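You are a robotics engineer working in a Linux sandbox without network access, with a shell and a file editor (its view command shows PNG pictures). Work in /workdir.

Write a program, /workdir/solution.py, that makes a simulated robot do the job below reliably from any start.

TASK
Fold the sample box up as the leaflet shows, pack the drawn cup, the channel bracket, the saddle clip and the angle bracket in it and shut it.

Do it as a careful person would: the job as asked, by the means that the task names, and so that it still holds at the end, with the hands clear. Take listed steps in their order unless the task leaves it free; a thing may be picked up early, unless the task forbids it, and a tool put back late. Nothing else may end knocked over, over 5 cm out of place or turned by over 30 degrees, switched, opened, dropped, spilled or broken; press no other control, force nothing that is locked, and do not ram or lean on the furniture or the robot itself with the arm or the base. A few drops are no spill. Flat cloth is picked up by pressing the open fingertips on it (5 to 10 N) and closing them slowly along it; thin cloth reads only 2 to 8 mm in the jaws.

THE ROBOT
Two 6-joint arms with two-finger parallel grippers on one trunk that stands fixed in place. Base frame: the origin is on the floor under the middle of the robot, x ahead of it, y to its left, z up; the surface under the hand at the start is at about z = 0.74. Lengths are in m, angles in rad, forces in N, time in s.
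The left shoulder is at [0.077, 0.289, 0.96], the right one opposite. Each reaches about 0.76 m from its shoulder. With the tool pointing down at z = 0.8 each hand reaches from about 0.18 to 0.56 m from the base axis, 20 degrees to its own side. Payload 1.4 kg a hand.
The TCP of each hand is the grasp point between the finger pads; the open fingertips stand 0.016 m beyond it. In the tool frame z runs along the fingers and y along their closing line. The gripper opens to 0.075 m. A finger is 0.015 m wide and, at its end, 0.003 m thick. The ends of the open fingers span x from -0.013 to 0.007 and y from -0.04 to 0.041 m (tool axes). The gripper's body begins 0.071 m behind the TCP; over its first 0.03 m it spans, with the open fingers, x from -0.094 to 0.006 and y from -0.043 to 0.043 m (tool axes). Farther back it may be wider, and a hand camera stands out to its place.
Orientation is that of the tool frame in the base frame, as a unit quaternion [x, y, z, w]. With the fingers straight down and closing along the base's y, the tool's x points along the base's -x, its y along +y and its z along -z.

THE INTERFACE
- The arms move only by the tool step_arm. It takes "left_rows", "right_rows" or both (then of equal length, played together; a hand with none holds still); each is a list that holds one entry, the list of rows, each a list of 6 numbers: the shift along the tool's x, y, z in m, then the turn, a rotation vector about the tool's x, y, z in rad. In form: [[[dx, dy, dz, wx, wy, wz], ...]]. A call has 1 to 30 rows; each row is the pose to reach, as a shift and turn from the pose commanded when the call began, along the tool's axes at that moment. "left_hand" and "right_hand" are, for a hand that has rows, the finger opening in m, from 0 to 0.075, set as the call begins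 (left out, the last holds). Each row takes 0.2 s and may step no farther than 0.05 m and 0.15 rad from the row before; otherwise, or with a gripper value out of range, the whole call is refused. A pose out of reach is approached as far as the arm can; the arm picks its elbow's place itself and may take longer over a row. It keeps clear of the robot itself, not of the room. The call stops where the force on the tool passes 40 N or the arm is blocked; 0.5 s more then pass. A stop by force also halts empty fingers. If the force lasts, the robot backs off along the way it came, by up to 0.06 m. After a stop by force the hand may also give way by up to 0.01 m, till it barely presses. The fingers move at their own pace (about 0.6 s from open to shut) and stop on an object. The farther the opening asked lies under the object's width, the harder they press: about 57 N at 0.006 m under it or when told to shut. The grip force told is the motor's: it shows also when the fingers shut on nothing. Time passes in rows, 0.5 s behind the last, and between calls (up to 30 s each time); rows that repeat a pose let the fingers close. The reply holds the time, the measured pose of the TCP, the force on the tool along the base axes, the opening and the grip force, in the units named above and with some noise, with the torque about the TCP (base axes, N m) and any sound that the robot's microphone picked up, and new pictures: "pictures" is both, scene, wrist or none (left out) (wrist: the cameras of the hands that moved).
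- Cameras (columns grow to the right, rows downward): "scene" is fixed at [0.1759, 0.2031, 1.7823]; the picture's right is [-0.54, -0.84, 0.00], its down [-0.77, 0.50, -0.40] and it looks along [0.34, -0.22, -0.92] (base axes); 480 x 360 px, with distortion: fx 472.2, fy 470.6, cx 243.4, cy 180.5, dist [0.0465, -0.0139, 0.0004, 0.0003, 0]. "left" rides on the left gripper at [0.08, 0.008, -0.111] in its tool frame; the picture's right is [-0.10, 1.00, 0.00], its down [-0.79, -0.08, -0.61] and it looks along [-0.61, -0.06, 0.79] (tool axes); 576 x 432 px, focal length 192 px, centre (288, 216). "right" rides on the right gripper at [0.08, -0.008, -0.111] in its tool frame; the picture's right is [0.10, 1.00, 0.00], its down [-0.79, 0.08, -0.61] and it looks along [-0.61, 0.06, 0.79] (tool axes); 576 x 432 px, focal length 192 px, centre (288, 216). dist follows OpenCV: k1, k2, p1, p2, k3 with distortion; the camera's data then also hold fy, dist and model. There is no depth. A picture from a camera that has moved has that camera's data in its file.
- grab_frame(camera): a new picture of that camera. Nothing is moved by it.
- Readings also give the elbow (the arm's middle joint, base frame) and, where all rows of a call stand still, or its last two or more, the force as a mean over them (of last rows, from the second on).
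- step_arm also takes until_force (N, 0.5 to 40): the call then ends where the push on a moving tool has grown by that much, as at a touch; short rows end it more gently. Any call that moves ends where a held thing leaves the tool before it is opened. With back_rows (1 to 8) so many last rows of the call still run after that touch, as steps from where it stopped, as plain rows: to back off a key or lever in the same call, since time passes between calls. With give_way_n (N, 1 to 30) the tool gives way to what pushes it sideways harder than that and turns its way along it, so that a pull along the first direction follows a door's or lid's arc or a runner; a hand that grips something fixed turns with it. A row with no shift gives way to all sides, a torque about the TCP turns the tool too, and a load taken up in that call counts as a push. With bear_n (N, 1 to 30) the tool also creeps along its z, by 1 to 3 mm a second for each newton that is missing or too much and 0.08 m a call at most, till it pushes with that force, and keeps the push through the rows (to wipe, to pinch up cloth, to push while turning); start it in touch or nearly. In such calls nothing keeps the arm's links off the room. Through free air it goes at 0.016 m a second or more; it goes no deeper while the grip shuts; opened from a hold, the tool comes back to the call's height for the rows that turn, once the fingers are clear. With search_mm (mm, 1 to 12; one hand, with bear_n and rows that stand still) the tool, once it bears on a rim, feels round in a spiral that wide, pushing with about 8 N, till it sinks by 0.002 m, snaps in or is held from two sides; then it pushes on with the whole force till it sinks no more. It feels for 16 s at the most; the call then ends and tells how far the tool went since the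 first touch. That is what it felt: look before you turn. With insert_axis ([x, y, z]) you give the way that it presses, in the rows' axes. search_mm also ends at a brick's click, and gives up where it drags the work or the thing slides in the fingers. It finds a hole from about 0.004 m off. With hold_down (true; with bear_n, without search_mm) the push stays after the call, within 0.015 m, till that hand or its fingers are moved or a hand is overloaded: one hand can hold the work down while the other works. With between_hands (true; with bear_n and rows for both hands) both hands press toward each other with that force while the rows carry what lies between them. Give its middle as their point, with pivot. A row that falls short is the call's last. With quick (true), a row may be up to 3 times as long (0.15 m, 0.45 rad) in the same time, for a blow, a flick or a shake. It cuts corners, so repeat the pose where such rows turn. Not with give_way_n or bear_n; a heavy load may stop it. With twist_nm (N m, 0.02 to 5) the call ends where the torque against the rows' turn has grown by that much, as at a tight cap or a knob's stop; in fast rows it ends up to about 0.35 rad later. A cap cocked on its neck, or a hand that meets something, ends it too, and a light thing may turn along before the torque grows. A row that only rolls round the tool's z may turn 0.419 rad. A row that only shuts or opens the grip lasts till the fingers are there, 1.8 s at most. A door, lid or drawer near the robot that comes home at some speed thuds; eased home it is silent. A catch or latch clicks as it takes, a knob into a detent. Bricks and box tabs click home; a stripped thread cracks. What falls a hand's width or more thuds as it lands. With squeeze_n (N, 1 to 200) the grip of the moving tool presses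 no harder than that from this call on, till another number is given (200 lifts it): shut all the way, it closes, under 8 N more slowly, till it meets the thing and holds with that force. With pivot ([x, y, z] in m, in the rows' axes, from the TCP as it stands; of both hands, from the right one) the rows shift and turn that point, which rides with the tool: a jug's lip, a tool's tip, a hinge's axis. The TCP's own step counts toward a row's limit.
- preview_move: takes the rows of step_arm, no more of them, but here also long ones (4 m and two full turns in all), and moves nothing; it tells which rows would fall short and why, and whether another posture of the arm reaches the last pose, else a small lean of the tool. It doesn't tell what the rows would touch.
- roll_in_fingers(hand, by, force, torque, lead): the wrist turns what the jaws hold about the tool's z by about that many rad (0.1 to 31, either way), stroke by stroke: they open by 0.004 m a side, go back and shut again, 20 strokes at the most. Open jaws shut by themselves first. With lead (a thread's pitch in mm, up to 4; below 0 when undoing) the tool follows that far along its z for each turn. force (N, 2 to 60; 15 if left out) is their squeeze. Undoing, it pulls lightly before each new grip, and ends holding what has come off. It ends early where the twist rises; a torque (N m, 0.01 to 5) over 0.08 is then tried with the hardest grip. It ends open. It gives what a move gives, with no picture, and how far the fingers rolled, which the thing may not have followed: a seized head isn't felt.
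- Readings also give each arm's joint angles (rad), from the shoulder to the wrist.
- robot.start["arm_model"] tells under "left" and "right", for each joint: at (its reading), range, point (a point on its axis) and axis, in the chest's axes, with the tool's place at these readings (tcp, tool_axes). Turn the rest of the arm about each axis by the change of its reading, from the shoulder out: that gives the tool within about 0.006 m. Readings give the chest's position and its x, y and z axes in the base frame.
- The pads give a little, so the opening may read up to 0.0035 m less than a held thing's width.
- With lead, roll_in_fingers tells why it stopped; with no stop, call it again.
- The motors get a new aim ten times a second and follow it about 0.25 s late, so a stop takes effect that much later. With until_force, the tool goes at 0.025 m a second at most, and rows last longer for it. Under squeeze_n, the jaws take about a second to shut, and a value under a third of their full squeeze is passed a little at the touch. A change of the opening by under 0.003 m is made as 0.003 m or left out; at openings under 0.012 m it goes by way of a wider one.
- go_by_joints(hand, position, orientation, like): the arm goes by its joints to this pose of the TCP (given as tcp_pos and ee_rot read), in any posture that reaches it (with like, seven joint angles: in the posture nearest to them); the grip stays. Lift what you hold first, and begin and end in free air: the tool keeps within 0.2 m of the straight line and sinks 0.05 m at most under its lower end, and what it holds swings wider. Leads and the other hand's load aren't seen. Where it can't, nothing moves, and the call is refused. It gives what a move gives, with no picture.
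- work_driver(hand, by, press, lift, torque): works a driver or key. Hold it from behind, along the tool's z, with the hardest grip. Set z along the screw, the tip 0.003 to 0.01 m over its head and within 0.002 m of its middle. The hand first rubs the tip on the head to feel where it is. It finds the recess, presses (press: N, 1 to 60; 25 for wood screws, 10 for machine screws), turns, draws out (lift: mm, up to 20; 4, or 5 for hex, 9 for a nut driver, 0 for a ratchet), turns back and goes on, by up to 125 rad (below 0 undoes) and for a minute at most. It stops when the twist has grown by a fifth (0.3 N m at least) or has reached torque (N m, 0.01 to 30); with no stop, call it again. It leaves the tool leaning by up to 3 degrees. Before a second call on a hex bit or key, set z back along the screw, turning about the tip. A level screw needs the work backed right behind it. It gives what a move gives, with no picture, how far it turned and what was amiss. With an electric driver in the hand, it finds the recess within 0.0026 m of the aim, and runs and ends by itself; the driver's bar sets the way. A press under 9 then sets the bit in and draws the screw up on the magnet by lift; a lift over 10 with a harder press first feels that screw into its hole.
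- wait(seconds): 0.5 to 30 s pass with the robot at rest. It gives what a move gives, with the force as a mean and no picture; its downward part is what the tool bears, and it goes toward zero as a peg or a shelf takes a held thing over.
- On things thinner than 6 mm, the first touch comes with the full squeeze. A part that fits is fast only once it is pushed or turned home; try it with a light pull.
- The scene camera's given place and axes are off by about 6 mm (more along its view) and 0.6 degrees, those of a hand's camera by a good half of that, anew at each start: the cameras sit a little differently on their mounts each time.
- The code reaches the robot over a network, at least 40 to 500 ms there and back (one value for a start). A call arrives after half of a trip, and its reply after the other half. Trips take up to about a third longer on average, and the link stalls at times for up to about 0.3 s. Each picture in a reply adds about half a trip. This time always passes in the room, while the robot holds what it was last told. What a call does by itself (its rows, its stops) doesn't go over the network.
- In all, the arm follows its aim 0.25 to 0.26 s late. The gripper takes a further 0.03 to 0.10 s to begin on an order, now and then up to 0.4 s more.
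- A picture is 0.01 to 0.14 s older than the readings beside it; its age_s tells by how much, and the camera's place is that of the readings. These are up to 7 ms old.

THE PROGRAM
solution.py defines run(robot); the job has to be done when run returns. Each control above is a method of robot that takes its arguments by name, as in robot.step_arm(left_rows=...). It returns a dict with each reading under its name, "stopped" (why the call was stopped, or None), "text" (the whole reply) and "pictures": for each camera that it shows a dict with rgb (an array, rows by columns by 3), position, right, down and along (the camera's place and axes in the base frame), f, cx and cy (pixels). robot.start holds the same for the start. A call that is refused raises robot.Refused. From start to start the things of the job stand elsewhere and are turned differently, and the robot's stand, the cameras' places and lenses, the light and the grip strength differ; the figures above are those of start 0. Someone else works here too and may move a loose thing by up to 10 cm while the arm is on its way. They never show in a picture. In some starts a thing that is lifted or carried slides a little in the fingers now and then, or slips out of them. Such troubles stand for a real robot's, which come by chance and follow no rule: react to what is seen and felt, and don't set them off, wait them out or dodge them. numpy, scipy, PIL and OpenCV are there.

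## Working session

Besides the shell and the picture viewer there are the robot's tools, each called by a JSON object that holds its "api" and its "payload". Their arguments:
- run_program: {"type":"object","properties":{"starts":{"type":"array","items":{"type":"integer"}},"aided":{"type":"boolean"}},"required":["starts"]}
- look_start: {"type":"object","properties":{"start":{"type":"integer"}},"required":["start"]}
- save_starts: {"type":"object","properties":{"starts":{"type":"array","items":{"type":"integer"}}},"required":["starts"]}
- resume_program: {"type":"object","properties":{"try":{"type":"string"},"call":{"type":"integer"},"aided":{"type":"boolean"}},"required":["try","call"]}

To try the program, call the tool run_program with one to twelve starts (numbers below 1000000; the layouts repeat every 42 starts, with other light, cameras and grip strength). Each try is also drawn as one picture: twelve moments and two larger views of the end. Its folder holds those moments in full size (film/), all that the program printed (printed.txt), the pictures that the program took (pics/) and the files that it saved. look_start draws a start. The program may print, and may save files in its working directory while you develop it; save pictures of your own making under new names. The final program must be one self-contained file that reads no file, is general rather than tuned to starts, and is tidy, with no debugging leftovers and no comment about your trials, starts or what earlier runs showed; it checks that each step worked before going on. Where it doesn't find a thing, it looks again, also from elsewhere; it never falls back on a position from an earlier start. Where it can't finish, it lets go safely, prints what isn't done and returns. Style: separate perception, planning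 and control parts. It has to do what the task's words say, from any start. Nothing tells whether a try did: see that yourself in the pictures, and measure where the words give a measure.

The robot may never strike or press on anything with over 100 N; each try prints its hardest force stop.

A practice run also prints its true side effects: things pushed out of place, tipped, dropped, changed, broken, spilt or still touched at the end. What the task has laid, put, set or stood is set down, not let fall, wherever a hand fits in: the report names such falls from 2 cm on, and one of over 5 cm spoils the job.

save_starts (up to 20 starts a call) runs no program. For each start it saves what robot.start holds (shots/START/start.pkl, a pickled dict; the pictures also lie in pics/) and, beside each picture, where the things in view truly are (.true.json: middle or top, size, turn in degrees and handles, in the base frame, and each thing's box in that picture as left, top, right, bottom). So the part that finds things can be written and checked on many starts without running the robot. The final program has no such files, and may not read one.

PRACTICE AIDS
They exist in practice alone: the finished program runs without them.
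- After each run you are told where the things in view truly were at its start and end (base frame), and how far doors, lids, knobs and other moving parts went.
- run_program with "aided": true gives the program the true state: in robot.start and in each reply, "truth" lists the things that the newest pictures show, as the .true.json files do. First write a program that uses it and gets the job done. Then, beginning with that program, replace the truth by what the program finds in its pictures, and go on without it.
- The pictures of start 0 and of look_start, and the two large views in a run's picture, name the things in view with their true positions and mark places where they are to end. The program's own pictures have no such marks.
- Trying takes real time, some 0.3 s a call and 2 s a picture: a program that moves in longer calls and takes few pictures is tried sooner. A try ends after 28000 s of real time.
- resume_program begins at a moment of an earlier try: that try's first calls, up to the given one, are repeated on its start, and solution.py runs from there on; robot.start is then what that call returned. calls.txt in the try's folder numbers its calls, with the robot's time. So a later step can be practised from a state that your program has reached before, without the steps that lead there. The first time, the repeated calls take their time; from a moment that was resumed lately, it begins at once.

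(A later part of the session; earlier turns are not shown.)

```bash
cd /workdir; ls; wc -l src/*.py dev/*.py; cat mk.sh
```

```text
dev
mk.sh
pics
runs
shots
solution.py
src
start0
tmp
    66 src/s0_head.py
   102 src/s1_arm.py
   153 src/s2_box.py
    69 src/s2b_parts.py
   123 src/s3_view.py
   164 src/s4_boxfit.py
   136 src/s5_partfind.py
    36 src/s6_eyes.py
   165 src/s7_control.py
   229 src/s8_plan.py
   390 src/s9a_moves.py
   433 src/s9b_job.py
    68 dev/base.py
    26 dev/body.py
    12 dev/clear.py
    25 dev/dry.py
    75 dev/dry2.py
    27 dev/e1.py
    21 dev/e10.py
    14 dev/e11.py
    10 dev/e12.py
     9 dev/e13.py
     4 dev/e14.py
    20 dev/e2.py
    34 dev/e3.py
    41 dev/e4.py
    35 dev/e5.py
    12 dev/e6.py
    26 dev/e7.py
    30 dev/e8.py
    21 dev/e9.py
    13 dev/exp.py
    60 dev/j1.py
   136 dev/layer.py
    75 dev/model.py
    30 dev/off.py
   199 dev/ops.py
    19 dev/rec.py
    14 dev/resume.py
   108 dev/rig.py
    16 dev/sheet.py
     8 dev/truth.py
    42 dev/vis0.py
    23 dev/x1.py
    22 dev/x2.py
  3341 total
# mk.sh [stop_step|-] [run step]  : builds the development solution.py, optionally resuming RUN at STEP
cd /workdir; cat src/s*.py dev/layer.py > solution.py
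if [ -n "$1" ] && [ "$1" != "-" ]; then echo "STOP_AT = $1" >> solution.py; fi
if [ -n "$2" ]; then python3 - $2 $3 <<'P'
import sys,glob,pickle,zlib,base64
d=sorted(glob.glob(f'/workdir/runs/{sys.argv[1]}*'))[-1]; D=pickle.load(open(d+'/log.pkl','rb'))[1]; k=int(sys.argv[2])
if k<20: n,st=D['states'][k]
else: n=k; k,st=D['moments'][n]
open('/workdir/solution.py','a').write('RESUME = %r\n'%base64.b64encode(zlib.compress(pickle.dumps((k,n,st),2))).decode()); print('resume',d.split('/')[-1],'call',n)
P
fi
python3 -c "exec(open('/workdir/solution.py').read())"
```

```bash
cd /workdir; cat src/s0_head.py src/s1_arm.py src/s2_box.py
```

```text
"""Folds the sample box, packs the four sheet-metal parts in it and shuts it.

Models      the arm, the hand, the box and the parts as plain geometry
Perception  finds table, box and parts in the pictures, and calibrates the arms on the flat blank
Control     moves the soft arms to poses and pushes with set forces
Planning    chooses places, grips and paths
Job         the steps, each of which looks, acts and checks

Lengths are in m and angles in rad, except that places on the box are in mm and its folds in degrees.
"""
import itertools
from functools import cached_property

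import cv2
import numpy as np
from scipy.spatial.transform import Rotation

TABLE = 0.74
UP = np.array([0.0, 0.0, 1.0])
rad = np.radians


class Trouble(Exception):
    """A step did not come out as it should."""


def unit(v):
    return np.asarray(v, float) / np.linalg.norm(v)


def rotation(vector):
    return cv2.Rodrigues(np.asarray(vector, float))[0]


def turn_between(R0, R1):
    """Rotation vector, in the axes of R0, that leads to R1."""
    return Rotation.from_matrix(R0.T @ R1).as_rotvec()


def rx(a):
    return rotation((a, 0, 0))


def ry(a):
    return rotation((0, a, 0))


def rz(a):
    return rotation((0, 0, a))


def frame(z, x):
    """Tool axes with the fingers along z and the camera's side as near to x as can be."""
    z = unit(z)
    x = unit(np.asarray(x, float) - z * np.dot(x, z))
    return np.column_stack([x, np.cross(z, x), z])


def heading(a):
    return np.array([np.cos(a), np.sin(a), 0.0])


def wrap(a, period=2 * np.pi):
    return (a + period / 2) % period - period / 2


# ======================================================================================== models: arm and hand

SIDE = {'left': 1, 'right': -1}
JOINT_LOW = np.array([-2.583, -1.536, 0.035, -1.536, 0.035, -2.059])
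JOINT_HIGH = np.array([3.019, 2.059, 3.054, 1.536, 3.107, 2.059])
UPPER_ARM = 0.264
FOREARM = np.array([0.245, 0.0, 0.06])
WRIST = 0.074
HAND = np.array([0.044, 0.0, 0.1663])
TIP = np.array([0.0, 0.0, 0.016])
DOWN = frame((0, 0, -1), (-1, 0, 0))
FULL_GAP = 0.075


def shoulder(hand):
    return np.array([0.06, 0.3 * SIDE[hand], 0.96])


def ball_row(a, b, count, radius):
    return [(*p, radius) for p in np.linspace(a, b, count)]


PALM_BALLS = np.array(ball_row((-0.044, 0, -0.182), (-0.044, 0, -0.11), 4, 0.032)
                      + [(x, y, -0.09, 0.018) for x in (-0.08, -0.056, -0.032, -0.008) for y in (-0.03, 0, 0.03)])
CAMERA_BALLS = np.array(ball_row((-0.005, 0, -0.138), (0.065, 0, -0.135), 5, 0.01) + [(0.09, 0, -0.133, 0.024)])
FINGER_BALLS = np.array([(-2, 1.5, -2, 2.5), (3, 1.5, -2, 2.5), (2, 2, -10, 4), (-7, 2, -10, 4), (0, 3, -20, 6), (-13, 3, -20, 6),
                         (-2, 6, -35, 8), (-15, 6, -35, 8), (-26, 4, -35, 7), (-4, 9, -52, 11), (-23, 9, -52, 11), (-42, 7, -52, 9),
                         (-7, 14, -71, 15), (-32, 14, -71, 15), (-57, 12, -71, 13), (-80, 10, -76, 12)]) / 1000


def hand_balls(tips, R, gap):
    """Spheres (x, y, z, radius) that cover a gripper whose fingertips are at tips; those of its camera come last."""
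    finger = FINGER_BALLS + (0, gap / 2, 0, 0)
    balls = np.vstack([finger, finger * (1, -1, 1, 1), PALM_BALLS, CAMERA_BALLS])
    return np.c_[tips + balls[:, :3] @ R.T, balls[:, 3]]


def balls_apart(a, b):
    return (np.linalg.norm(a[:, None, :3] - b[None, :, :3], axis=2) - a[:, None, 3] - b[None, :, 3]).min()


def trunk_gap(balls):
    """Room between the spheres and the shelf that carries the arms."""
    outside = np.maximum(abs(balls[:, :3] - (0.03, 0, 0.868)) - (0.13, 0.48, 0.025), 0)
    return (np.linalg.norm(outside, axis=1) - balls[:, 3]).min()


class Posture:
    """An arm at given joint angles: the TCP's pose p, R and each joint's pivot and axis."""

    def __init__(self, hand, q):
        s = SIDE[hand]
        turned = rz(-s * q[0])
        upper = turned @ ry(q[1])
        self.fore = upper @ ry(q[2] - np.pi / 2)
        self.wrist = self.fore @ ry(q[3] - np.pi / 2)
        leant = self.wrist @ rx(s * (q[4] - np.pi / 2))
        first = shoulder(hand) + 0.02 * turned[:, 0]
        elbow = first + UPPER_ARM * upper[:, 2]
        wrist = elbow + self.fore @ FOREARM
        cross = wrist - WRIST * self.wrist[:, 2]
        self.R = leant @ rz(s * q[5]) @ DOWN
        self.p = cross + self.R @ HAND
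        self.pivots = np.array([shoulder(hand), first, elbow, wrist, cross, cross])
        self.axes = np.array([-s * UP, *[turned[:, 1]] * 3, s * self.wrist[:, 0], s * leant[:, 2]])

    def jacobian(self, place):
        """How a place that rides on the tool shifts, and the tool turns, with each joint."""
        return np.vstack([np.cross(self.axes, place - self.pivots).T, self.axes.T])

    def weight_torque(self):
        torque = np.zeros(6)
        for mass, place, joints in ((1.225, self.pivots[2], 2), (0.725, self.pivots[3], 3), (0.635, self.pivots[4], 4),
                                    (0.7, self.p + self.R @ (-0.04, 0, -0.09), 6)):
            torque[:joints] -= 9.81 * mass * self.jacobian(place)[2, :joints]
        return torque

    def balls(self, gap):
        """Spheres that cover the arm from the elbow on."""
        _, _, elbow, wrist, cross, _ = self.pivots
        links = (ball_row(elbow + self.fore @ (0.02, 0, 0.06), wrist, 7, 0.04)
                 + ball_row(wrist - 0.012 * self.axes[3], wrist + 0.012 * self.axes[3], 2, 0.04)
                 + ball_row(wrist + self.wrist @ (0.045, 0, -0.03), cross + 0.062 * self.wrist[:, 0], 3, 0.036))
        return np.vstack([links, hand_balls(self.p + self.R @ TIP, self.R, gap)])


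def joints_for(hand, p, R):
    """Joint angles for a pose of the TCP, and the slack (rad) that is left to the nearest limit: below 0 if out of reach."""
    s = SIDE[hand]
    cross = p - R @ HAND - shoulder(hand)
    yaw = np.arctan2(cross[1], cross[0])
    M = rz(-yaw) @ R @ DOWN.T
    lean, pitch, roll = np.arcsin(np.clip(-M[1, 2], -1, 1)), np.arctan2(M[0, 2], M[2, 2]), np.arctan2(M[1, 0], M[1, 1])
    out, up = np.hypot(*cross[:2]) - 0.02 + WRIST * np.sin(pitch), cross[2] + WRIST * np.cos(pitch)
    span, fore = np.hypot(out, up), np.linalg.norm(FOREARM)
    bend = np.arccos(np.clip((span ** 2 - UPPER_ARM ** 2 - fore ** 2) / (2 * UPPER_ARM * fore), -1, 1))
    q1 = np.arctan2(out, up) - np.arctan2(fore * np.sin(bend), UPPER_ARM + fore * np.cos(bend))
    q2 = bend + np.arctan2(FOREARM[2], FOREARM[0])
    q = np.array([-s * yaw, q1, q2, pitch + np.pi - q1 - q2, s * lean + np.pi / 2, s * roll])
    return q, min((q - JOINT_LOW).min(), (JOINT_HIGH - q).min(), 10 * (UPPER_ARM + fore - span))


# ======================================================================================== models: box
# The box's axes: x leads away from the robot, y from the front wall to the lid, z up. With the lid on the robot's right they are mirrored.

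CARD = 0.003
ENDS = {'near': -1, 'far': 1}


def cut_blank():
    """name: (parent, a point of the crease, its axis, outline counter-clockwise) for each panel of the flat blank."""
    def both_halves(*half):
        return [*half, *[(-x, y) for x, y in half[::-1]]]

    panels = {'base': (None, (0, 0), (0, 0), both_halves((86.6, -81.6), (86.6, 81.6))),
              'front': ('base', (0, -81.6), (-1, 0), both_halves((86.6, -132.6), (86.6, -81.6))),
              'rim': ('front', (0, -132.6), (-1, 0), both_halves((83.4, -139.4), (83.4, -132.6))),
              'inner': ('rim', (0, -139.4), (-1, 0), both_halves((80.3, -186), (83.3, -139.4))),
              'back': ('base', (0, 81.6), (1, 0), both_halves((86.6, 81.6), (86.6, 132.7))),
              'lid': ('back', (0, 132.7), (1, 0), both_halves((82.1, 132.7), (82.1, 285.7))),
              'flap': ('lid', (0, 285.7), (1, 0), both_halves((77, 285.7), (65, 328.5)))}
    for end, s in ENDS.items():
        def half(*points):
            return [(s * x, y) for x, y in points][::s]

        side = end + ' side'
        panels[side] = ('base', (s * 86.6, 0), (0, -s), half((86.6, -78.2), (137.6, -78.2), (137.6, 78.2), (86.6, 78.2)))
        panels[end + ' front ear'] = (side, (0, -78.2), (-1, 0), half((89.6, -136.5), (125.5, -136.5), (135.5, -117), (135.5, -78.2), (89.6, -78.2)))
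        panels[end + ' back ear'] = (side, (0, 78.2), (1, 0), half((89.6, 78.2), (135.5, 78.2), (135.5, 116), (125.5, 135.5), (89.6, 135.5)))
        panels[end + ' wing'] = ('lid', (s * 82.1, 0), (0, -s),
                                 half((82.1, 139.5), (90, 140.5), (100, 147), (110, 159), (125, 186), (125, 263), (82.1, 279.5)))
    return panels


class Panel:
    def __init__(self, name, parent, pivot, axis, outline):
        self.name, self.parent = name, parent
        self.pivot, self.axis = np.array([*pivot, 0]) / 1000, np.array([*axis, 0.0])
        self.outline = np.array(outline, float) / 1000
        sides = np.roll(self.outline, -1, 0) - self.outline
        outward = np.c_[sides[:, 1], -sides[:, 0]] / np.linalg.norm(sides, axis=1)[:, None]
        self.normals = np.vstack([np.c_[outward, np.zeros(len(sides))], UP, -UP])
        self.limits = np.r_[(outward * self.outline).sum(1), CARD / 2, CARD / 2]

    def outside(self, points):
        """How far points, in the flat blank, lie outside the panel."""
        beyond = points @ self.normals.T - self.limits
        return np.hypot(np.maximum(beyond[:, :-2].max(1), 0), np.maximum(beyond[:, -2:].max(1), 0))


PANELS = [Panel(name, *entry) for name, entry in cut_blank().items()]
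NUMBER = {panel.name: i for i, panel in enumerate(PANELS)}


def carried_by(name):
    """Which panels turn with this panel's crease."""
    carried = np.zeros(len(PANELS), bool)
    for i, panel in enumerate(PANELS):
        carried[i] = panel.name == name or (panel.parent is not None and carried[NUMBER[panel.parent]])
    return carried


CARRIED = np.array([carried_by(panel.name) for panel in PANELS])


def sample_edges(step=0.005):
    """Points along all panel edges: place, outward way, panel, and whether the card is cut there rather than creased."""
    rows = []
    for i, panel in enumerate(PANELS):
        joined = [other for other in PANELS if other.parent == panel.name or other.name == panel.parent]
        for a, b, outward in zip(panel.outline, np.roll(panel.outline, -1, 0), panel.normals):
            count = max(1, int(np.linalg.norm(b - a) / step))
            for share in (np.arange(count) + 0.5) / count:
                place = np.r_[a + (b - a) * share, 0]
                on_tab = panel.name == 'inner' and place[1] < -0.185 and 0.031 < abs(place[0]) < 0.064
                creased = any(other.outside((place + 0.001 * outward)[None])[0] == 0 for other in joined)
                rows.append((place + 0.0033 * on_tab * outward, outward, i, not creased))
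    return [np.array(column) for column in zip(*rows)]


def sample_faces(step=0.008):
    grid = np.array([(x, y, 0) for x in np.arange(-0.14, 0.14, step) for y in np.arange(-0.19, 0.33, step)])
    within = np.array([panel.outside(grid) == 0 for panel in PANELS])
    return grid[within.any(0)], within.argmax(0)[within.any(0)]


EDGE_PLACE, EDGE_OUTWARD, EDGE_PANEL, EDGE_CUT = sample_edges()
FACE_PLACE, FACE_PANEL = sample_faces()


class Box:
    """The box as it stands: the middle of its base, its yaw, the side of its lid (1 left, -1 right) and its folds."""

    def __init__(self, middle, yaw, mirror, folds=None):
        self.middle, self.yaw, self.mirror = np.array([middle[0], middle[1], TABLE]), yaw, mirror
        self.folds = dict(folds or {panel.name: 0.0 for panel in PANELS})

    def changed(self, middle=None, yaw=None, folds=None):
        return Box(self.middle if middle is None else middle, self.yaw if yaw is None else yaw, self.mirror, {**self.folds, **(folds or {})})

    def towards(self, goal, share):
        return self.changed(self.middle + (goal.middle - self.middle) * share, self.yaw + (goal.yaw - self.yaw) * share)

    @property
    def axes(self):
        return rz(self.yaw) * (1, self.mirror, 1)

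    def at(self, x, y, z):
        return self.middle + self.way(x, y, z) / 1000

    def way(self, x, y, z):
        return self.axes @ (x, y, z)

    def tool(self, z, x):
        return frame(self.way(*z), self.way(*x))

    def local(self, place):
        return (place - self.middle) @ self.axes * 1000

    @cached_property
    def frames(self):
        """For each panel the matrix and shift that take it from the flat blank to its place in the room."""
        turns, shifts = [self.axes], [self.at(0, 0, 1.5)]
        for panel in PANELS[1:]:
            parent = NUMBER[panel.parent]
            turns.append(turns[parent] @ rotation(panel.axis * rad(self.folds[panel.name])))
            shifts.append(shifts[parent] + (turns[parent] - turns[-1]) @ panel.pivot)
        return np.array(turns), np.array(shifts)

    def faces(self):
        turns, shifts = self.frames
        return np.einsum('nij,nj->ni', turns[FACE_PANEL], FACE_PLACE) + shifts[FACE_PANEL]

    def gap_to(self, balls):
        """The room between spheres and the panels round the base."""
        gaps = [(panel.outside((balls[:, :3] - shift) @ turn) - balls[:, 3]).min() for panel, turn, shift in zip(PANELS, *self.frames)]
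        return min(gaps[1:])

    def holds(self, part):
        x, y, _ = self.local(part.middle)
        return abs(x) < 80 and abs(y) < 75 and self.folds['front'] > 70

    def first_hit(self, eye, rays):
        """For each ray the distance, in ray lengths, and the number of the first panel that it meets (-1 for none)."""
        depth, which = np.full(len(rays), np.inf), np.full(len(rays), -1)
        for i, (panel, turn, shift) in enumerate(zip(PANELS, *self.frames)):
            normals = panel.normals @ turn.T
            slope = normals @ rays.T + 1e-12
            crossing = (panel.limits - normals @ (eye - shift))[:, None] / slope
            enter, leave = np.where(slope < 0, crossing, -np.inf).max(0), np.where(slope > 0, crossing, np.inf).min(0)
            hit = (0 < enter) & (enter < leave) & (enter < depth)
            depth[hit], which[hit] = enter[hit], i
        return depth, which
```

```bash
cd /workdir; cat src/s2b_parts.py src/s3_view.py src/s4_boxfit.py
```

```text
# ======================================================================================== models: parts

class Shape:
    """A sheet-metal part as it stands, in mm: flat plates (corner, side, side), holes (x, y, radius) in its foot, and its grips.

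    A grip is (x, y, angle of the closing line, width). The part looks the same after each turn by period.
    """

    def __init__(self, plates, holes, grips, period, rims=None):
        self.plates, self.period = np.array(plates, float) / 1000, period
        self.grips = [(np.array([x, y, 0]) / 1000, rad(angle), width / 1000) for x, y, angle, width in grips]
        lines = []
        for corner, u, v in self.plates:
            lines += [(corner, u), (corner + v, u)] + ([] if rims else [(corner, v), (corner + u, v)])
        points = {}
        for start, line in lines:
            count = max(1, round(np.linalg.norm(line) / 0.005))
            for share in (np.arange(count) + 0.5) / count:
                points[tuple(np.round(start + share * line, 5))] = unit(line)
        self.corners = np.array([corner + a * u + b * v for corner, u, v in self.plates for a in (0, 1) for b in (0, 1)])
        self.holes = np.array([(x, y, 2, radius) for x, y, radius in holes]).reshape(-1, 4) / 1000
        self.edge, self.along = np.array(list(points)), np.array(list(points.values()))

    def in_sight(self, points, eye):
        """Which points, given like the eye in the part's own axes, no plate hides."""
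        seen, sight = np.ones(len(points), bool), eye - points
        for corner, u, v in self.plates:
            normal = unit(np.cross(u, v))
            share = (corner - points) @ normal / (sight @ normal + 1e-12)
            hit = points + share[:, None] * sight - corner
            a, b = hit @ u / (u @ u), hit @ v / (v @ v)
            seen &= ~((share * np.linalg.norm(sight, axis=1) > 0.002) & (abs(a - 0.5) < 0.5) & (abs(b - 0.5) < 0.5))
        return seen


def bent_strip(width, *profile):
    """The plates of a strip along y that is bent to the profile (x, z), ..."""
    return [((x0, -width / 2, z0), (x1 - x0, 0, z1 - z0), (0, width, 0)) for (x0, z0), (x1, z1) in zip(profile, profile[1:])]


def round_wall(radius, height, count=24):
    ring = [radius * heading(a) for a in np.linspace(0, 2 * np.pi, count + 1)]
    return [(a + UP, b - a, (height - 1) * UP) for a, b in zip(ring, ring[1:])]


PART_HEIGHT = 0.018
SHAPES = {
    'drawn cup': Shape(round_wall(19.3, 18), [], [(0, 0, angle, 40) for angle in range(0, 180, 15)], 0.1, rims=True),
    'channel bracket': Shape(bent_strip(46, (-14.2, 18), (-14.2, 1), (14.2, 1), (14.2, 18)), [(0, -12, 2.7), (0, 12, 2.7)],
                             [(0, 0, 0, 30), (14, 0, 90, 46), (-14, 0, 90, 46)], np.pi),
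    'saddle clip': Shape(bent_strip(24, (-26, 1), (-11.6, 1), (-11.6, 17.5), (11.6, 17.5), (11.6, 1), (26, 1)), [(-19, 0, 2.7), (19, 0, 2.7)],
                         [(0, 0, 0, 24), (0, 0, 90, 24)], np.pi),
    'angle bracket': Shape(bent_strip(32, (-17.2, 18), (-17.2, 1), (18, 1)), [(4, 0, 4)], [(-17, 0, 0, 2), (-17, 0, 90, 32)], 2 * np.pi)}


class Part:
    """Where a part stands: the middle of its foot, and its yaw. match tells how well the pictures bore that out."""

    def __init__(self, name, middle, yaw, match=1.0):
        self.name, self.shape, self.middle, self.yaw, self.match = name, SHAPES[name], np.array(middle, float), yaw, match

    def to_room(self, points):
        return self.middle + points @ rz(self.yaw).T

    def balls(self):
        """Small spheres along its edges."""
        return np.c_[self.to_room(self.shape.edge[::2]), np.full(len(self.shape.edge[::2]), 0.002)]


# ======================================================================================== perception: pictures

CARD_TINT = np.array([0.69, 0.03])


def tints(rgb):
    """How red against blue, and how green, each pixel is, whatever its brightness."""
    r, g, b = np.moveaxis(np.log(rgb + 8), -1, 0)
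    return r - b, g - (r + b) / 2


def table_tint(pictures):
    """A camera's colour cast: the common bluish tint that has the card's tint at its known distance."""
    rgb = np.vstack([cv2.blur(picture, (3, 3))[::2, ::2].reshape(-1, 3) for picture in pictures]).astype(np.float32)
    red, green = tints(rgb[rgb.max(1) > 70])
    counts, reds, greens = np.histogram2d(red, green, (170, 30), ((-0.7, 1.0), (-0.1, 0.2)))
    counts = cv2.GaussianBlur(counts, (0, 0), 3, sigmaY=2) ** 0.5
    di, dj = np.round(CARD_TINT * 100).astype(int)
    score = counts[:62, :-dj] * (counts[di:di + 62, dj:] + 0.1)
    i, j = np.unravel_index(score.argmax(), score.shape)
    return np.array([reds[i], greens[j]]) + 0.005


def ramp(x, low, high):
    return np.clip((x - low) / (high - low), 0, 1)


def pick(image, pixels, beyond=0.0):
    """The image's values at pixel places that have any shape."""
    grid = np.clip(pixels, -9, 9999).astype(np.float32).reshape(-1, max(1, pixels.shape[-2]), 2)
    if not grid.size:
        return np.zeros(pixels.shape[:-1] + image.shape[2:])
    values = cv2.remap(image, grid, None, cv2.INTER_LINEAR, borderValue=(beyond,) * 4)
    return values.reshape(pixels.shape[:-1] + image.shape[2:])


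class View:
    """A picture with its camera's pose (eye, R) and with what each pixel seems to show."""

    def __init__(self, camera, shot, tint, joints=None, drift=None):
        self.camera, self.joints, self.drift, self.wobble = camera, joints, drift, np.zeros(6)
        self.told = np.array(shot['position'], float), np.column_stack([shot['right'], shot['down'], shot['along']])
        self.eye, self.R = self.told
        self.focal, self.centre = np.array([shot['f'], shot.get('fy', shot['f'])]), np.array([shot['cx'], shot['cy']]) - 0.5
        self.rgb = shot['rgb']
        if shot.get('dist') is not None:
            matrix = np.vstack([np.c_[np.diag(self.focal), self.centre], (0, 0, 1)])
            self.rgb = cv2.undistort(self.rgb, matrix, np.array(shot['dist'], float))
        rgb = cv2.GaussianBlur(self.rgb.astype(np.float32), (0, 0), 0.7)
        red, green = tints(cv2.GaussianBlur(rgb, (0, 0), 0.7))
        self.hue = ((red - tint[0]) / CARD_TINT[0]).astype(np.float32)
        plain = ramp(abs(green - tint[1] - CARD_TINT[1] * self.hue), 0.13, 0.07)
        self.bright = rgb.mean(2)
        self.card = (ramp(self.hue, 0.62, 0.8) * plain * ramp(self.bright, 12, 24)).astype(np.float32)
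        self.table = (ramp(self.hue, 0.3, 0.15) * plain * ramp(self.bright, 25, 45)).astype(np.float32)
        not_card = rgb[..., 2] + 8 - (rgb[..., 0] + 8) * np.exp(-tint[0] - CARD_TINT[0])
        self.layers = np.dstack([self.card, self.table, not_card, np.log(self.bright + 8)]).astype(np.float32)
        self.free, self.edge_ways = np.ones_like(self.card), None

    def mask(self, balls):
        """Marks the pixels in which the robot, given as spheres, is in the way."""
        rows, columns = self.card.shape
        rays = self.rays(np.dstack(np.meshgrid(np.arange(1.5, columns, 4), np.arange(1.5, rows, 4))))
        to_ball = balls[:, :3] - self.eye
        cosine = np.sqrt(np.maximum(1 - ((balls[:, 3] + 0.004) / np.linalg.norm(to_ball, axis=1)) ** 2, 0))
        hidden = (rays @ (to_ball / np.linalg.norm(to_ball, axis=1)[:, None]).T > cosine).any(2)
        hidden = cv2.resize(hidden.astype(np.uint8), (columns, rows), interpolation=cv2.INTER_NEAREST)
        surely_work = cv2.erode(((self.card + self.table > 0.8) & (self.bright > 50)).astype(np.uint8), np.ones((7, 7)))
        self.free = ((hidden == 0) | (surely_work == 1)).astype(np.float32)

    def rays(self, pixels):
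        flat = (pixels - self.centre) / self.focal
        rays = np.concatenate([flat, np.ones_like(flat[..., :1])], -1) @ self.R.T
        return rays / np.linalg.norm(rays, axis=-1, keepdims=True)

    def project(self, places):
        seen = (places - self.eye) @ self.R
        depth = seen[..., 2:]
        return np.where(depth > 0.02, self.centre + self.focal * seen[..., :2] / np.maximum(depth, 0.02), -999)

    def pixel_slope(self, places, normals):
        """How fast each place's pixel moves along its normal in the picture when the place moves in the room."""
        seen = (places - self.eye) @ self.R
        scaled = normals * self.focal / seen[:, 2:]
        return np.c_[scaled, -(scaled * seen[:, :2]).sum(1) / seen[:, 2]] @ self.R.T


class Calibration:
    """How the true arms and cameras differ from their readings: joint offsets, flex under weight, play, and camera mounts."""
    PARTS = {'left': slice(0, 12), 'right': slice(12, 24), 'scene': slice(24, 30), 'flex': slice(30, 36)}
    FLEX = np.array([0.0, 0.0011, 0.0034, 0.007, 0.012, 0.0])
    PLAY = np.array([0.0024, 0.0, 0.0, 0.0, 0.0, 0.0])
    SPREAD = np.r_[([0.03] * 6 + [0.003] * 3 + [0.005] * 3) * 2, [0.008] * 3, [0.01] * 3, 1e-6, 0.0006, 0.001, 0.004, 0.006, 0.001]

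    def __init__(self):
        self.values = np.zeros(36)

    def joint_error(self, hand, q, drift):
        """True angles less read ones; drift tells, from -1 to 1, which way each joint last moved."""
        flex = (self.FLEX + self.values[self.PARTS['flex']]) * Posture(hand, q).weight_torque()
        return self.values[self.PARTS[hand]][:6] + flex - self.PLAY * drift

    def place(self, view):
        """Puts the view's camera where it truly was. Returns how it shifts and turns with the values, and with the view's own wobble."""
        eye, R = view.told
        part = self.PARTS[view.camera]
        own, slope = self.values[part], np.zeros((6, 36))
        if view.camera == 'scene':
            wobble_slope = np.eye(6) * 0.3
            own = own + wobble_slope @ view.wobble
            view.eye, view.R = eye + own[:3], rotation(own[3:]) @ R
            slope[:, part] = np.eye(6)
            return slope, wobble_slope
        read = Posture(view.camera, view.joints)
        true = Posture(view.camera, view.joints + self.joint_error(view.camera, view.joints, view.drift) + view.wobble)
        view.eye = true.p + true.R @ (read.R.T @ (eye - read.p) + own[6:9])
        view.R = true.R @ rotation(own[9:]) @ read.R.T @ R
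        jacobian = true.jacobian(view.eye)
        slope[:, part] = np.c_[jacobian, np.kron(np.eye(2), true.R)]
        slope[:, self.PARTS['flex']] = jacobian * read.weight_torque()
        return slope, jacobian


# ======================================================================================== perception: box

class BoxEdges:
    """The box's outline as a view should show it, each point with the best edge that the picture has within reach (pixels)."""

    def __init__(self, view, box, reach, panels=None):
        turns, shifts = box.frames
        keep = np.arange(len(EDGE_PANEL)) if panels is None else np.flatnonzero(panels[EDGE_PANEL])
        turn = turns[EDGE_PANEL[keep]]
        middle = np.einsum('nij,nj->ni', turn, EDGE_PLACE[keep]) + shifts[EDGE_PANEL[keep]]
        shown = pick(view.free, view.project(middle)) > 0.99
        keep, turn, middle = keep[shown], turn[shown], middle[shown]
        outward, sight = np.einsum('nij,nj->ni', turn, EDGE_OUTWARD[keep]), view.eye - middle
        distance = np.linalg.norm(sight, axis=1)
        rim_shown = (sight * outward).sum(1) > 0
        lift = turn[:, :, 2] * (np.sign((sight * turn[:, :, 2]).sum(1)) * np.where(rim_shown, -CARD, CARD) / 2)[:, None]
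        place, along = middle + lift, np.cross(turn[:, :, 2], outward)
        across = np.cross(along, sight)
        across *= (np.sign((across * (lift + 0.01 * outward)).sum(1)) / np.linalg.norm(across, axis=1))[:, None]
        probes = np.vstack([place + offset * across for offset in (-0.0006, 0.0015, 0.005)])
        depth, which = (a.reshape(3, -1) for a in box.first_hit(view.eye, probes - view.eye))
        on_table = (which[1:] < 0).all(0)
        seen = (which[0] == EDGE_PANEL[keep]) & ((depth[1] - 1) * distance > 0.008) & (on_table | (which[1:] >= 0).all(0))
        dark_rim = EDGE_CUT[keep] & ((sight * outward).sum(1) > 0.3 * distance)

        self.place, self.panel, self.on_table = place[seen], EDGE_PANEL[keep][seen], on_table[seen]
        self.pixel = view.project(self.place)
        tangent = view.project(self.place + 0.001 * along[seen]) - self.pixel
        length = np.linalg.norm(tangent, axis=1) + 1e-9
        tangent /= length[:, None]
        self.normal = tangent[:, ::-1] * (1, -1)
        self.normal *= np.sign(((view.project(self.place + 0.001 * across[seen]) - self.pixel) * self.normal).sum(1))[:, None]
        self.offset, self.strength, known = self.search(view, tangent, dark_rim[seen], int(reach))
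        self.weight = np.minimum(length, 1) * known * np.where(self.on_table, 1, 0.6)

    def search(self, view, tangent, dark_rim, reach):
        steps = np.arange(-reach - 6, reach + 7)
        line = self.pixel[:, None] + self.normal[:, None] * steps[:, None]
        card, table, not_card, light = np.moveaxis(sum(pick(view.layers, line + k * tangent[:, None]) for k in (-2, 0, 2)) / 3, -1, 0)
        free = pick(view.free, line)

        def at(values, shift):
            return values[:, 6 + shift:values.shape[1] - 6 + shift]

        card_within = np.maximum(at(card, -2), at(card, -5)) * (1 - at(table, -3))
        silhouette = (at(not_card, 1) - at(not_card, -1)) / (0.5 * np.maximum(at(not_card, 3), 0) + 12) * card_within * (1 - at(card, 3))
        step = at(light, 1) - at(light, -1)
        shading = np.where(dark_rim[:, None], step / 0.3, abs(step) / 0.15) * at(card, 3) * (1 - at(table, -2))
        strength = np.maximum(np.where(self.on_table[:, None], silhouette, shading), 0) * at(free, 3) * at(free, -3)
        best = (strength * np.exp(-0.5 * (steps[6:-6] / reach) ** 2))[:, 1:-1].argmax(1) + 1
        before, peak, after = (strength[np.arange(len(best)), best + k] for k in (-1, 0, 1))
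        offset = best - reach + np.clip(0.5 * (before - after) / np.minimum(before - 2 * peak + after, -1e-6), -1, 1)
        lit = (light[:, reach + 9:reach + 12].max(1) > np.log(36)) | ~self.on_table
        return offset, np.minimum(peak, 1), (free[:, reach + 3:reach + 10].min(1) > 0.99) & lit

    def agreement(self, blur):
        return ramp(self.strength, 0.15, 0.6) * np.exp(-0.5 * (self.offset / blur) ** 2)


def box_score(views, box):
    """Grows with each outline point that the pictures bear out and falls with each that they do not."""
    edges = [BoxEdges(view, box, 7) for view in views]
    return sum(e.weight @ (e.agreement(3.0) - 0.4) for e in edges)


def box_quality(views, box, panels=None):
    """The share of the outline in sight that the pictures bear out, and how much of it is in sight."""
    edges = [BoxEdges(view, box, 4, panels) for view in views]
    amount = sum(e.weight.sum() for e in edges)
    return sum(e.weight @ e.agreement(1.8) for e in edges) / (amount + 1), amount


def search_box(views, box, radius, yaws):
    """The place within radius, and the yaw, at which most of the box's card falls on card in the pictures."""
    cell = 0.004
    faces = (box.faces() - box.middle) @ rz(box.yaw)
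    levels = np.round(faces[:, 2] / 0.02).astype(int)
    span, reach = int(np.hypot(*faces[:, :2].T).max() / cell) + 2, int(radius / cell)
    offsets = np.arange(-span - reach, span + reach + 1) * cell
    grid = box.middle + np.stack([*np.meshgrid(offsets, offsets, indexing='ij'), np.zeros((len(offsets),) * 2)], -1)
    maps = {level: sum(pick((2 * view.card - 1) * view.free * ramp(view.bright + 40 * view.card, 30, 50), view.project(grid + 0.02 * level * UP))
                       for view in views).astype(np.float32) for level in np.unique(levels)}
    best = (-np.inf, box)
    for yaw in yaws:
        cells = np.round((faces @ rz(yaw).T)[:, :2] / cell).astype(int) + span
        score = 0
        for level, evidence in maps.items():
            stamp = np.zeros((2 * span + 1,) * 2, np.float32)
            np.add.at(stamp, tuple(cells[levels == level].T), 1)
            score = score + cv2.matchTemplate(evidence, cv2.blur(stamp, (3, 3)), cv2.TM_CCORR)
        if score.max() > best[0]:
            shift = (np.array(np.unravel_index(score.argmax(), score.shape)) - reach) * cell
            best = (score.max(), box.changed(box.middle[:2] + shift, yaw))
    return best[1]


def search_folds(views, box, ranges):
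    """Tries all combinations of the given folds and keeps the one that fits best, in doubt the one that was expected.

    ranges: {panels that fold alike: angles}.
    """
    def merit(folds):
        surprise = sum(abs(angle - box.folds[name]) for name, angle in folds.items())
        return box_score(views, box.changed(folds=folds)) - min(surprise / 30, 1.5)

    tries = [{name: angle for names, angle in zip(ranges, angles) for name in names} for angles in itertools.product(*ranges.values())]
    return box.changed(folds=max(tries, key=merit))


def fit_box(views, box, calibration, reaches, shift=0.005, folds=None, wobble=0.004, panels=None, calibrate=False):
    """Least squares on the outline for the box's pose and folds, each view's wobble and, if asked, the calibration.

    shift (m), folds ({panel: degrees}) and wobble (rad) tell how far each is expected to be off.
    """
    names = [panel.name for panel in PANELS]
    spread = np.r_[shift, shift, shift / 0.15, [rad((folds or {}).get(name, 1.0 if box.folds[name] else 0.3)) for name in names],
                   Calibration.SPREAD * (1 if calibrate else 1e-4), np.full(6 * len(views), wobble)]
    first = 3 + len(names)
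    change = np.r_[np.zeros(first), calibration.values * calibrate, np.concatenate([view.wobble for view in views])]
    for reach in reaches:
        turns, shifts = box.frames
        axes = np.array([turn @ panel.axis for panel, turn in zip(PANELS, turns)]) * box.mirror
        pivots = np.array([turn @ panel.pivot for panel, turn in zip(PANELS, turns)]) + shifts
        blocks = []
        for i, view in enumerate(views):
            by_calibration, by_wobble = calibration.place(view)
            edges = BoxEdges(view, box, reach, panels)
            good = (edges.strength > 0.25) & (edges.weight > 0)
            place = edges.place[good]
            slope = view.pixel_slope(place, edges.normal[good])
            by_camera = -np.c_[slope, np.cross(place - view.eye, slope)]
            by_folds = (np.cross(axes, place[:, None] - pivots) * slope[:, None]).sum(2) * CARRIED.T[edges.panel[good]]
            rows = np.c_[slope[:, :2], np.cross(place - box.middle, slope)[:, 2], by_folds, by_camera @ by_calibration, by_camera @ by_wobble]
            columns = np.r_[:first + 36, first + 36 + 6 * i + np.arange(6)]
            blocks.append((rows, columns, edges.offset[good], (edges.weight * edges.strength)[good]))
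        step = np.zeros(len(spread))
        for scale in np.array([0.6, 0.4, 0.25, 0.2]) * reach:
            normal, right = np.diag(spread ** -2), -change / spread ** 2
            for rows, columns, offset, weight in blocks:
                weighted = rows.T * (weight / (1 + ((offset - rows @ step[columns]) / scale) ** 2) / max(1.0, scale) ** 2)
                normal[np.ix_(columns, columns)] += weighted @ rows
                right[columns] += weighted @ offset
            step = np.linalg.solve(normal, right)
        change += step
        box = box.changed(box.middle[:2] + step[:2], box.yaw + step[2],
                          {name: box.folds[name] + np.degrees(turn) for name, turn in zip(names, step[3:first]) if box.folds[name] or name in (folds or {})})
        calibration.values += step[first:first + 36] * calibrate
        for view, wobbled in zip(views, step[first + 36:].reshape(-1, 6)):
            view.wobble = view.wobble + wobbled
            calibration.place(view)
    return box


def track_box(views, box, calibration, searches):
    """Follows the box from where it was last seen: its pose by the panels that stayed, then the folds that are searched for, then all."""
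    loose = {name: 6.0 for ranges in searches for names in ranges for name in names}
    for view in views:
        view.wobble = np.zeros(6)
    box = fit_box(views, box, calibration, (10, 6, 4), wobble=0.002, panels=~CARRIED[[NUMBER[name] for name in loose]].any(0))
    for ranges in searches:
        box = search_folds(views, box, ranges)
    return fit_box(views, box, calibration, (5, 3, 3), shift=0.003, folds={**{name: 3.0 for name in NUMBER if box.folds[name]}, **loose}, wobble=0.003)
```

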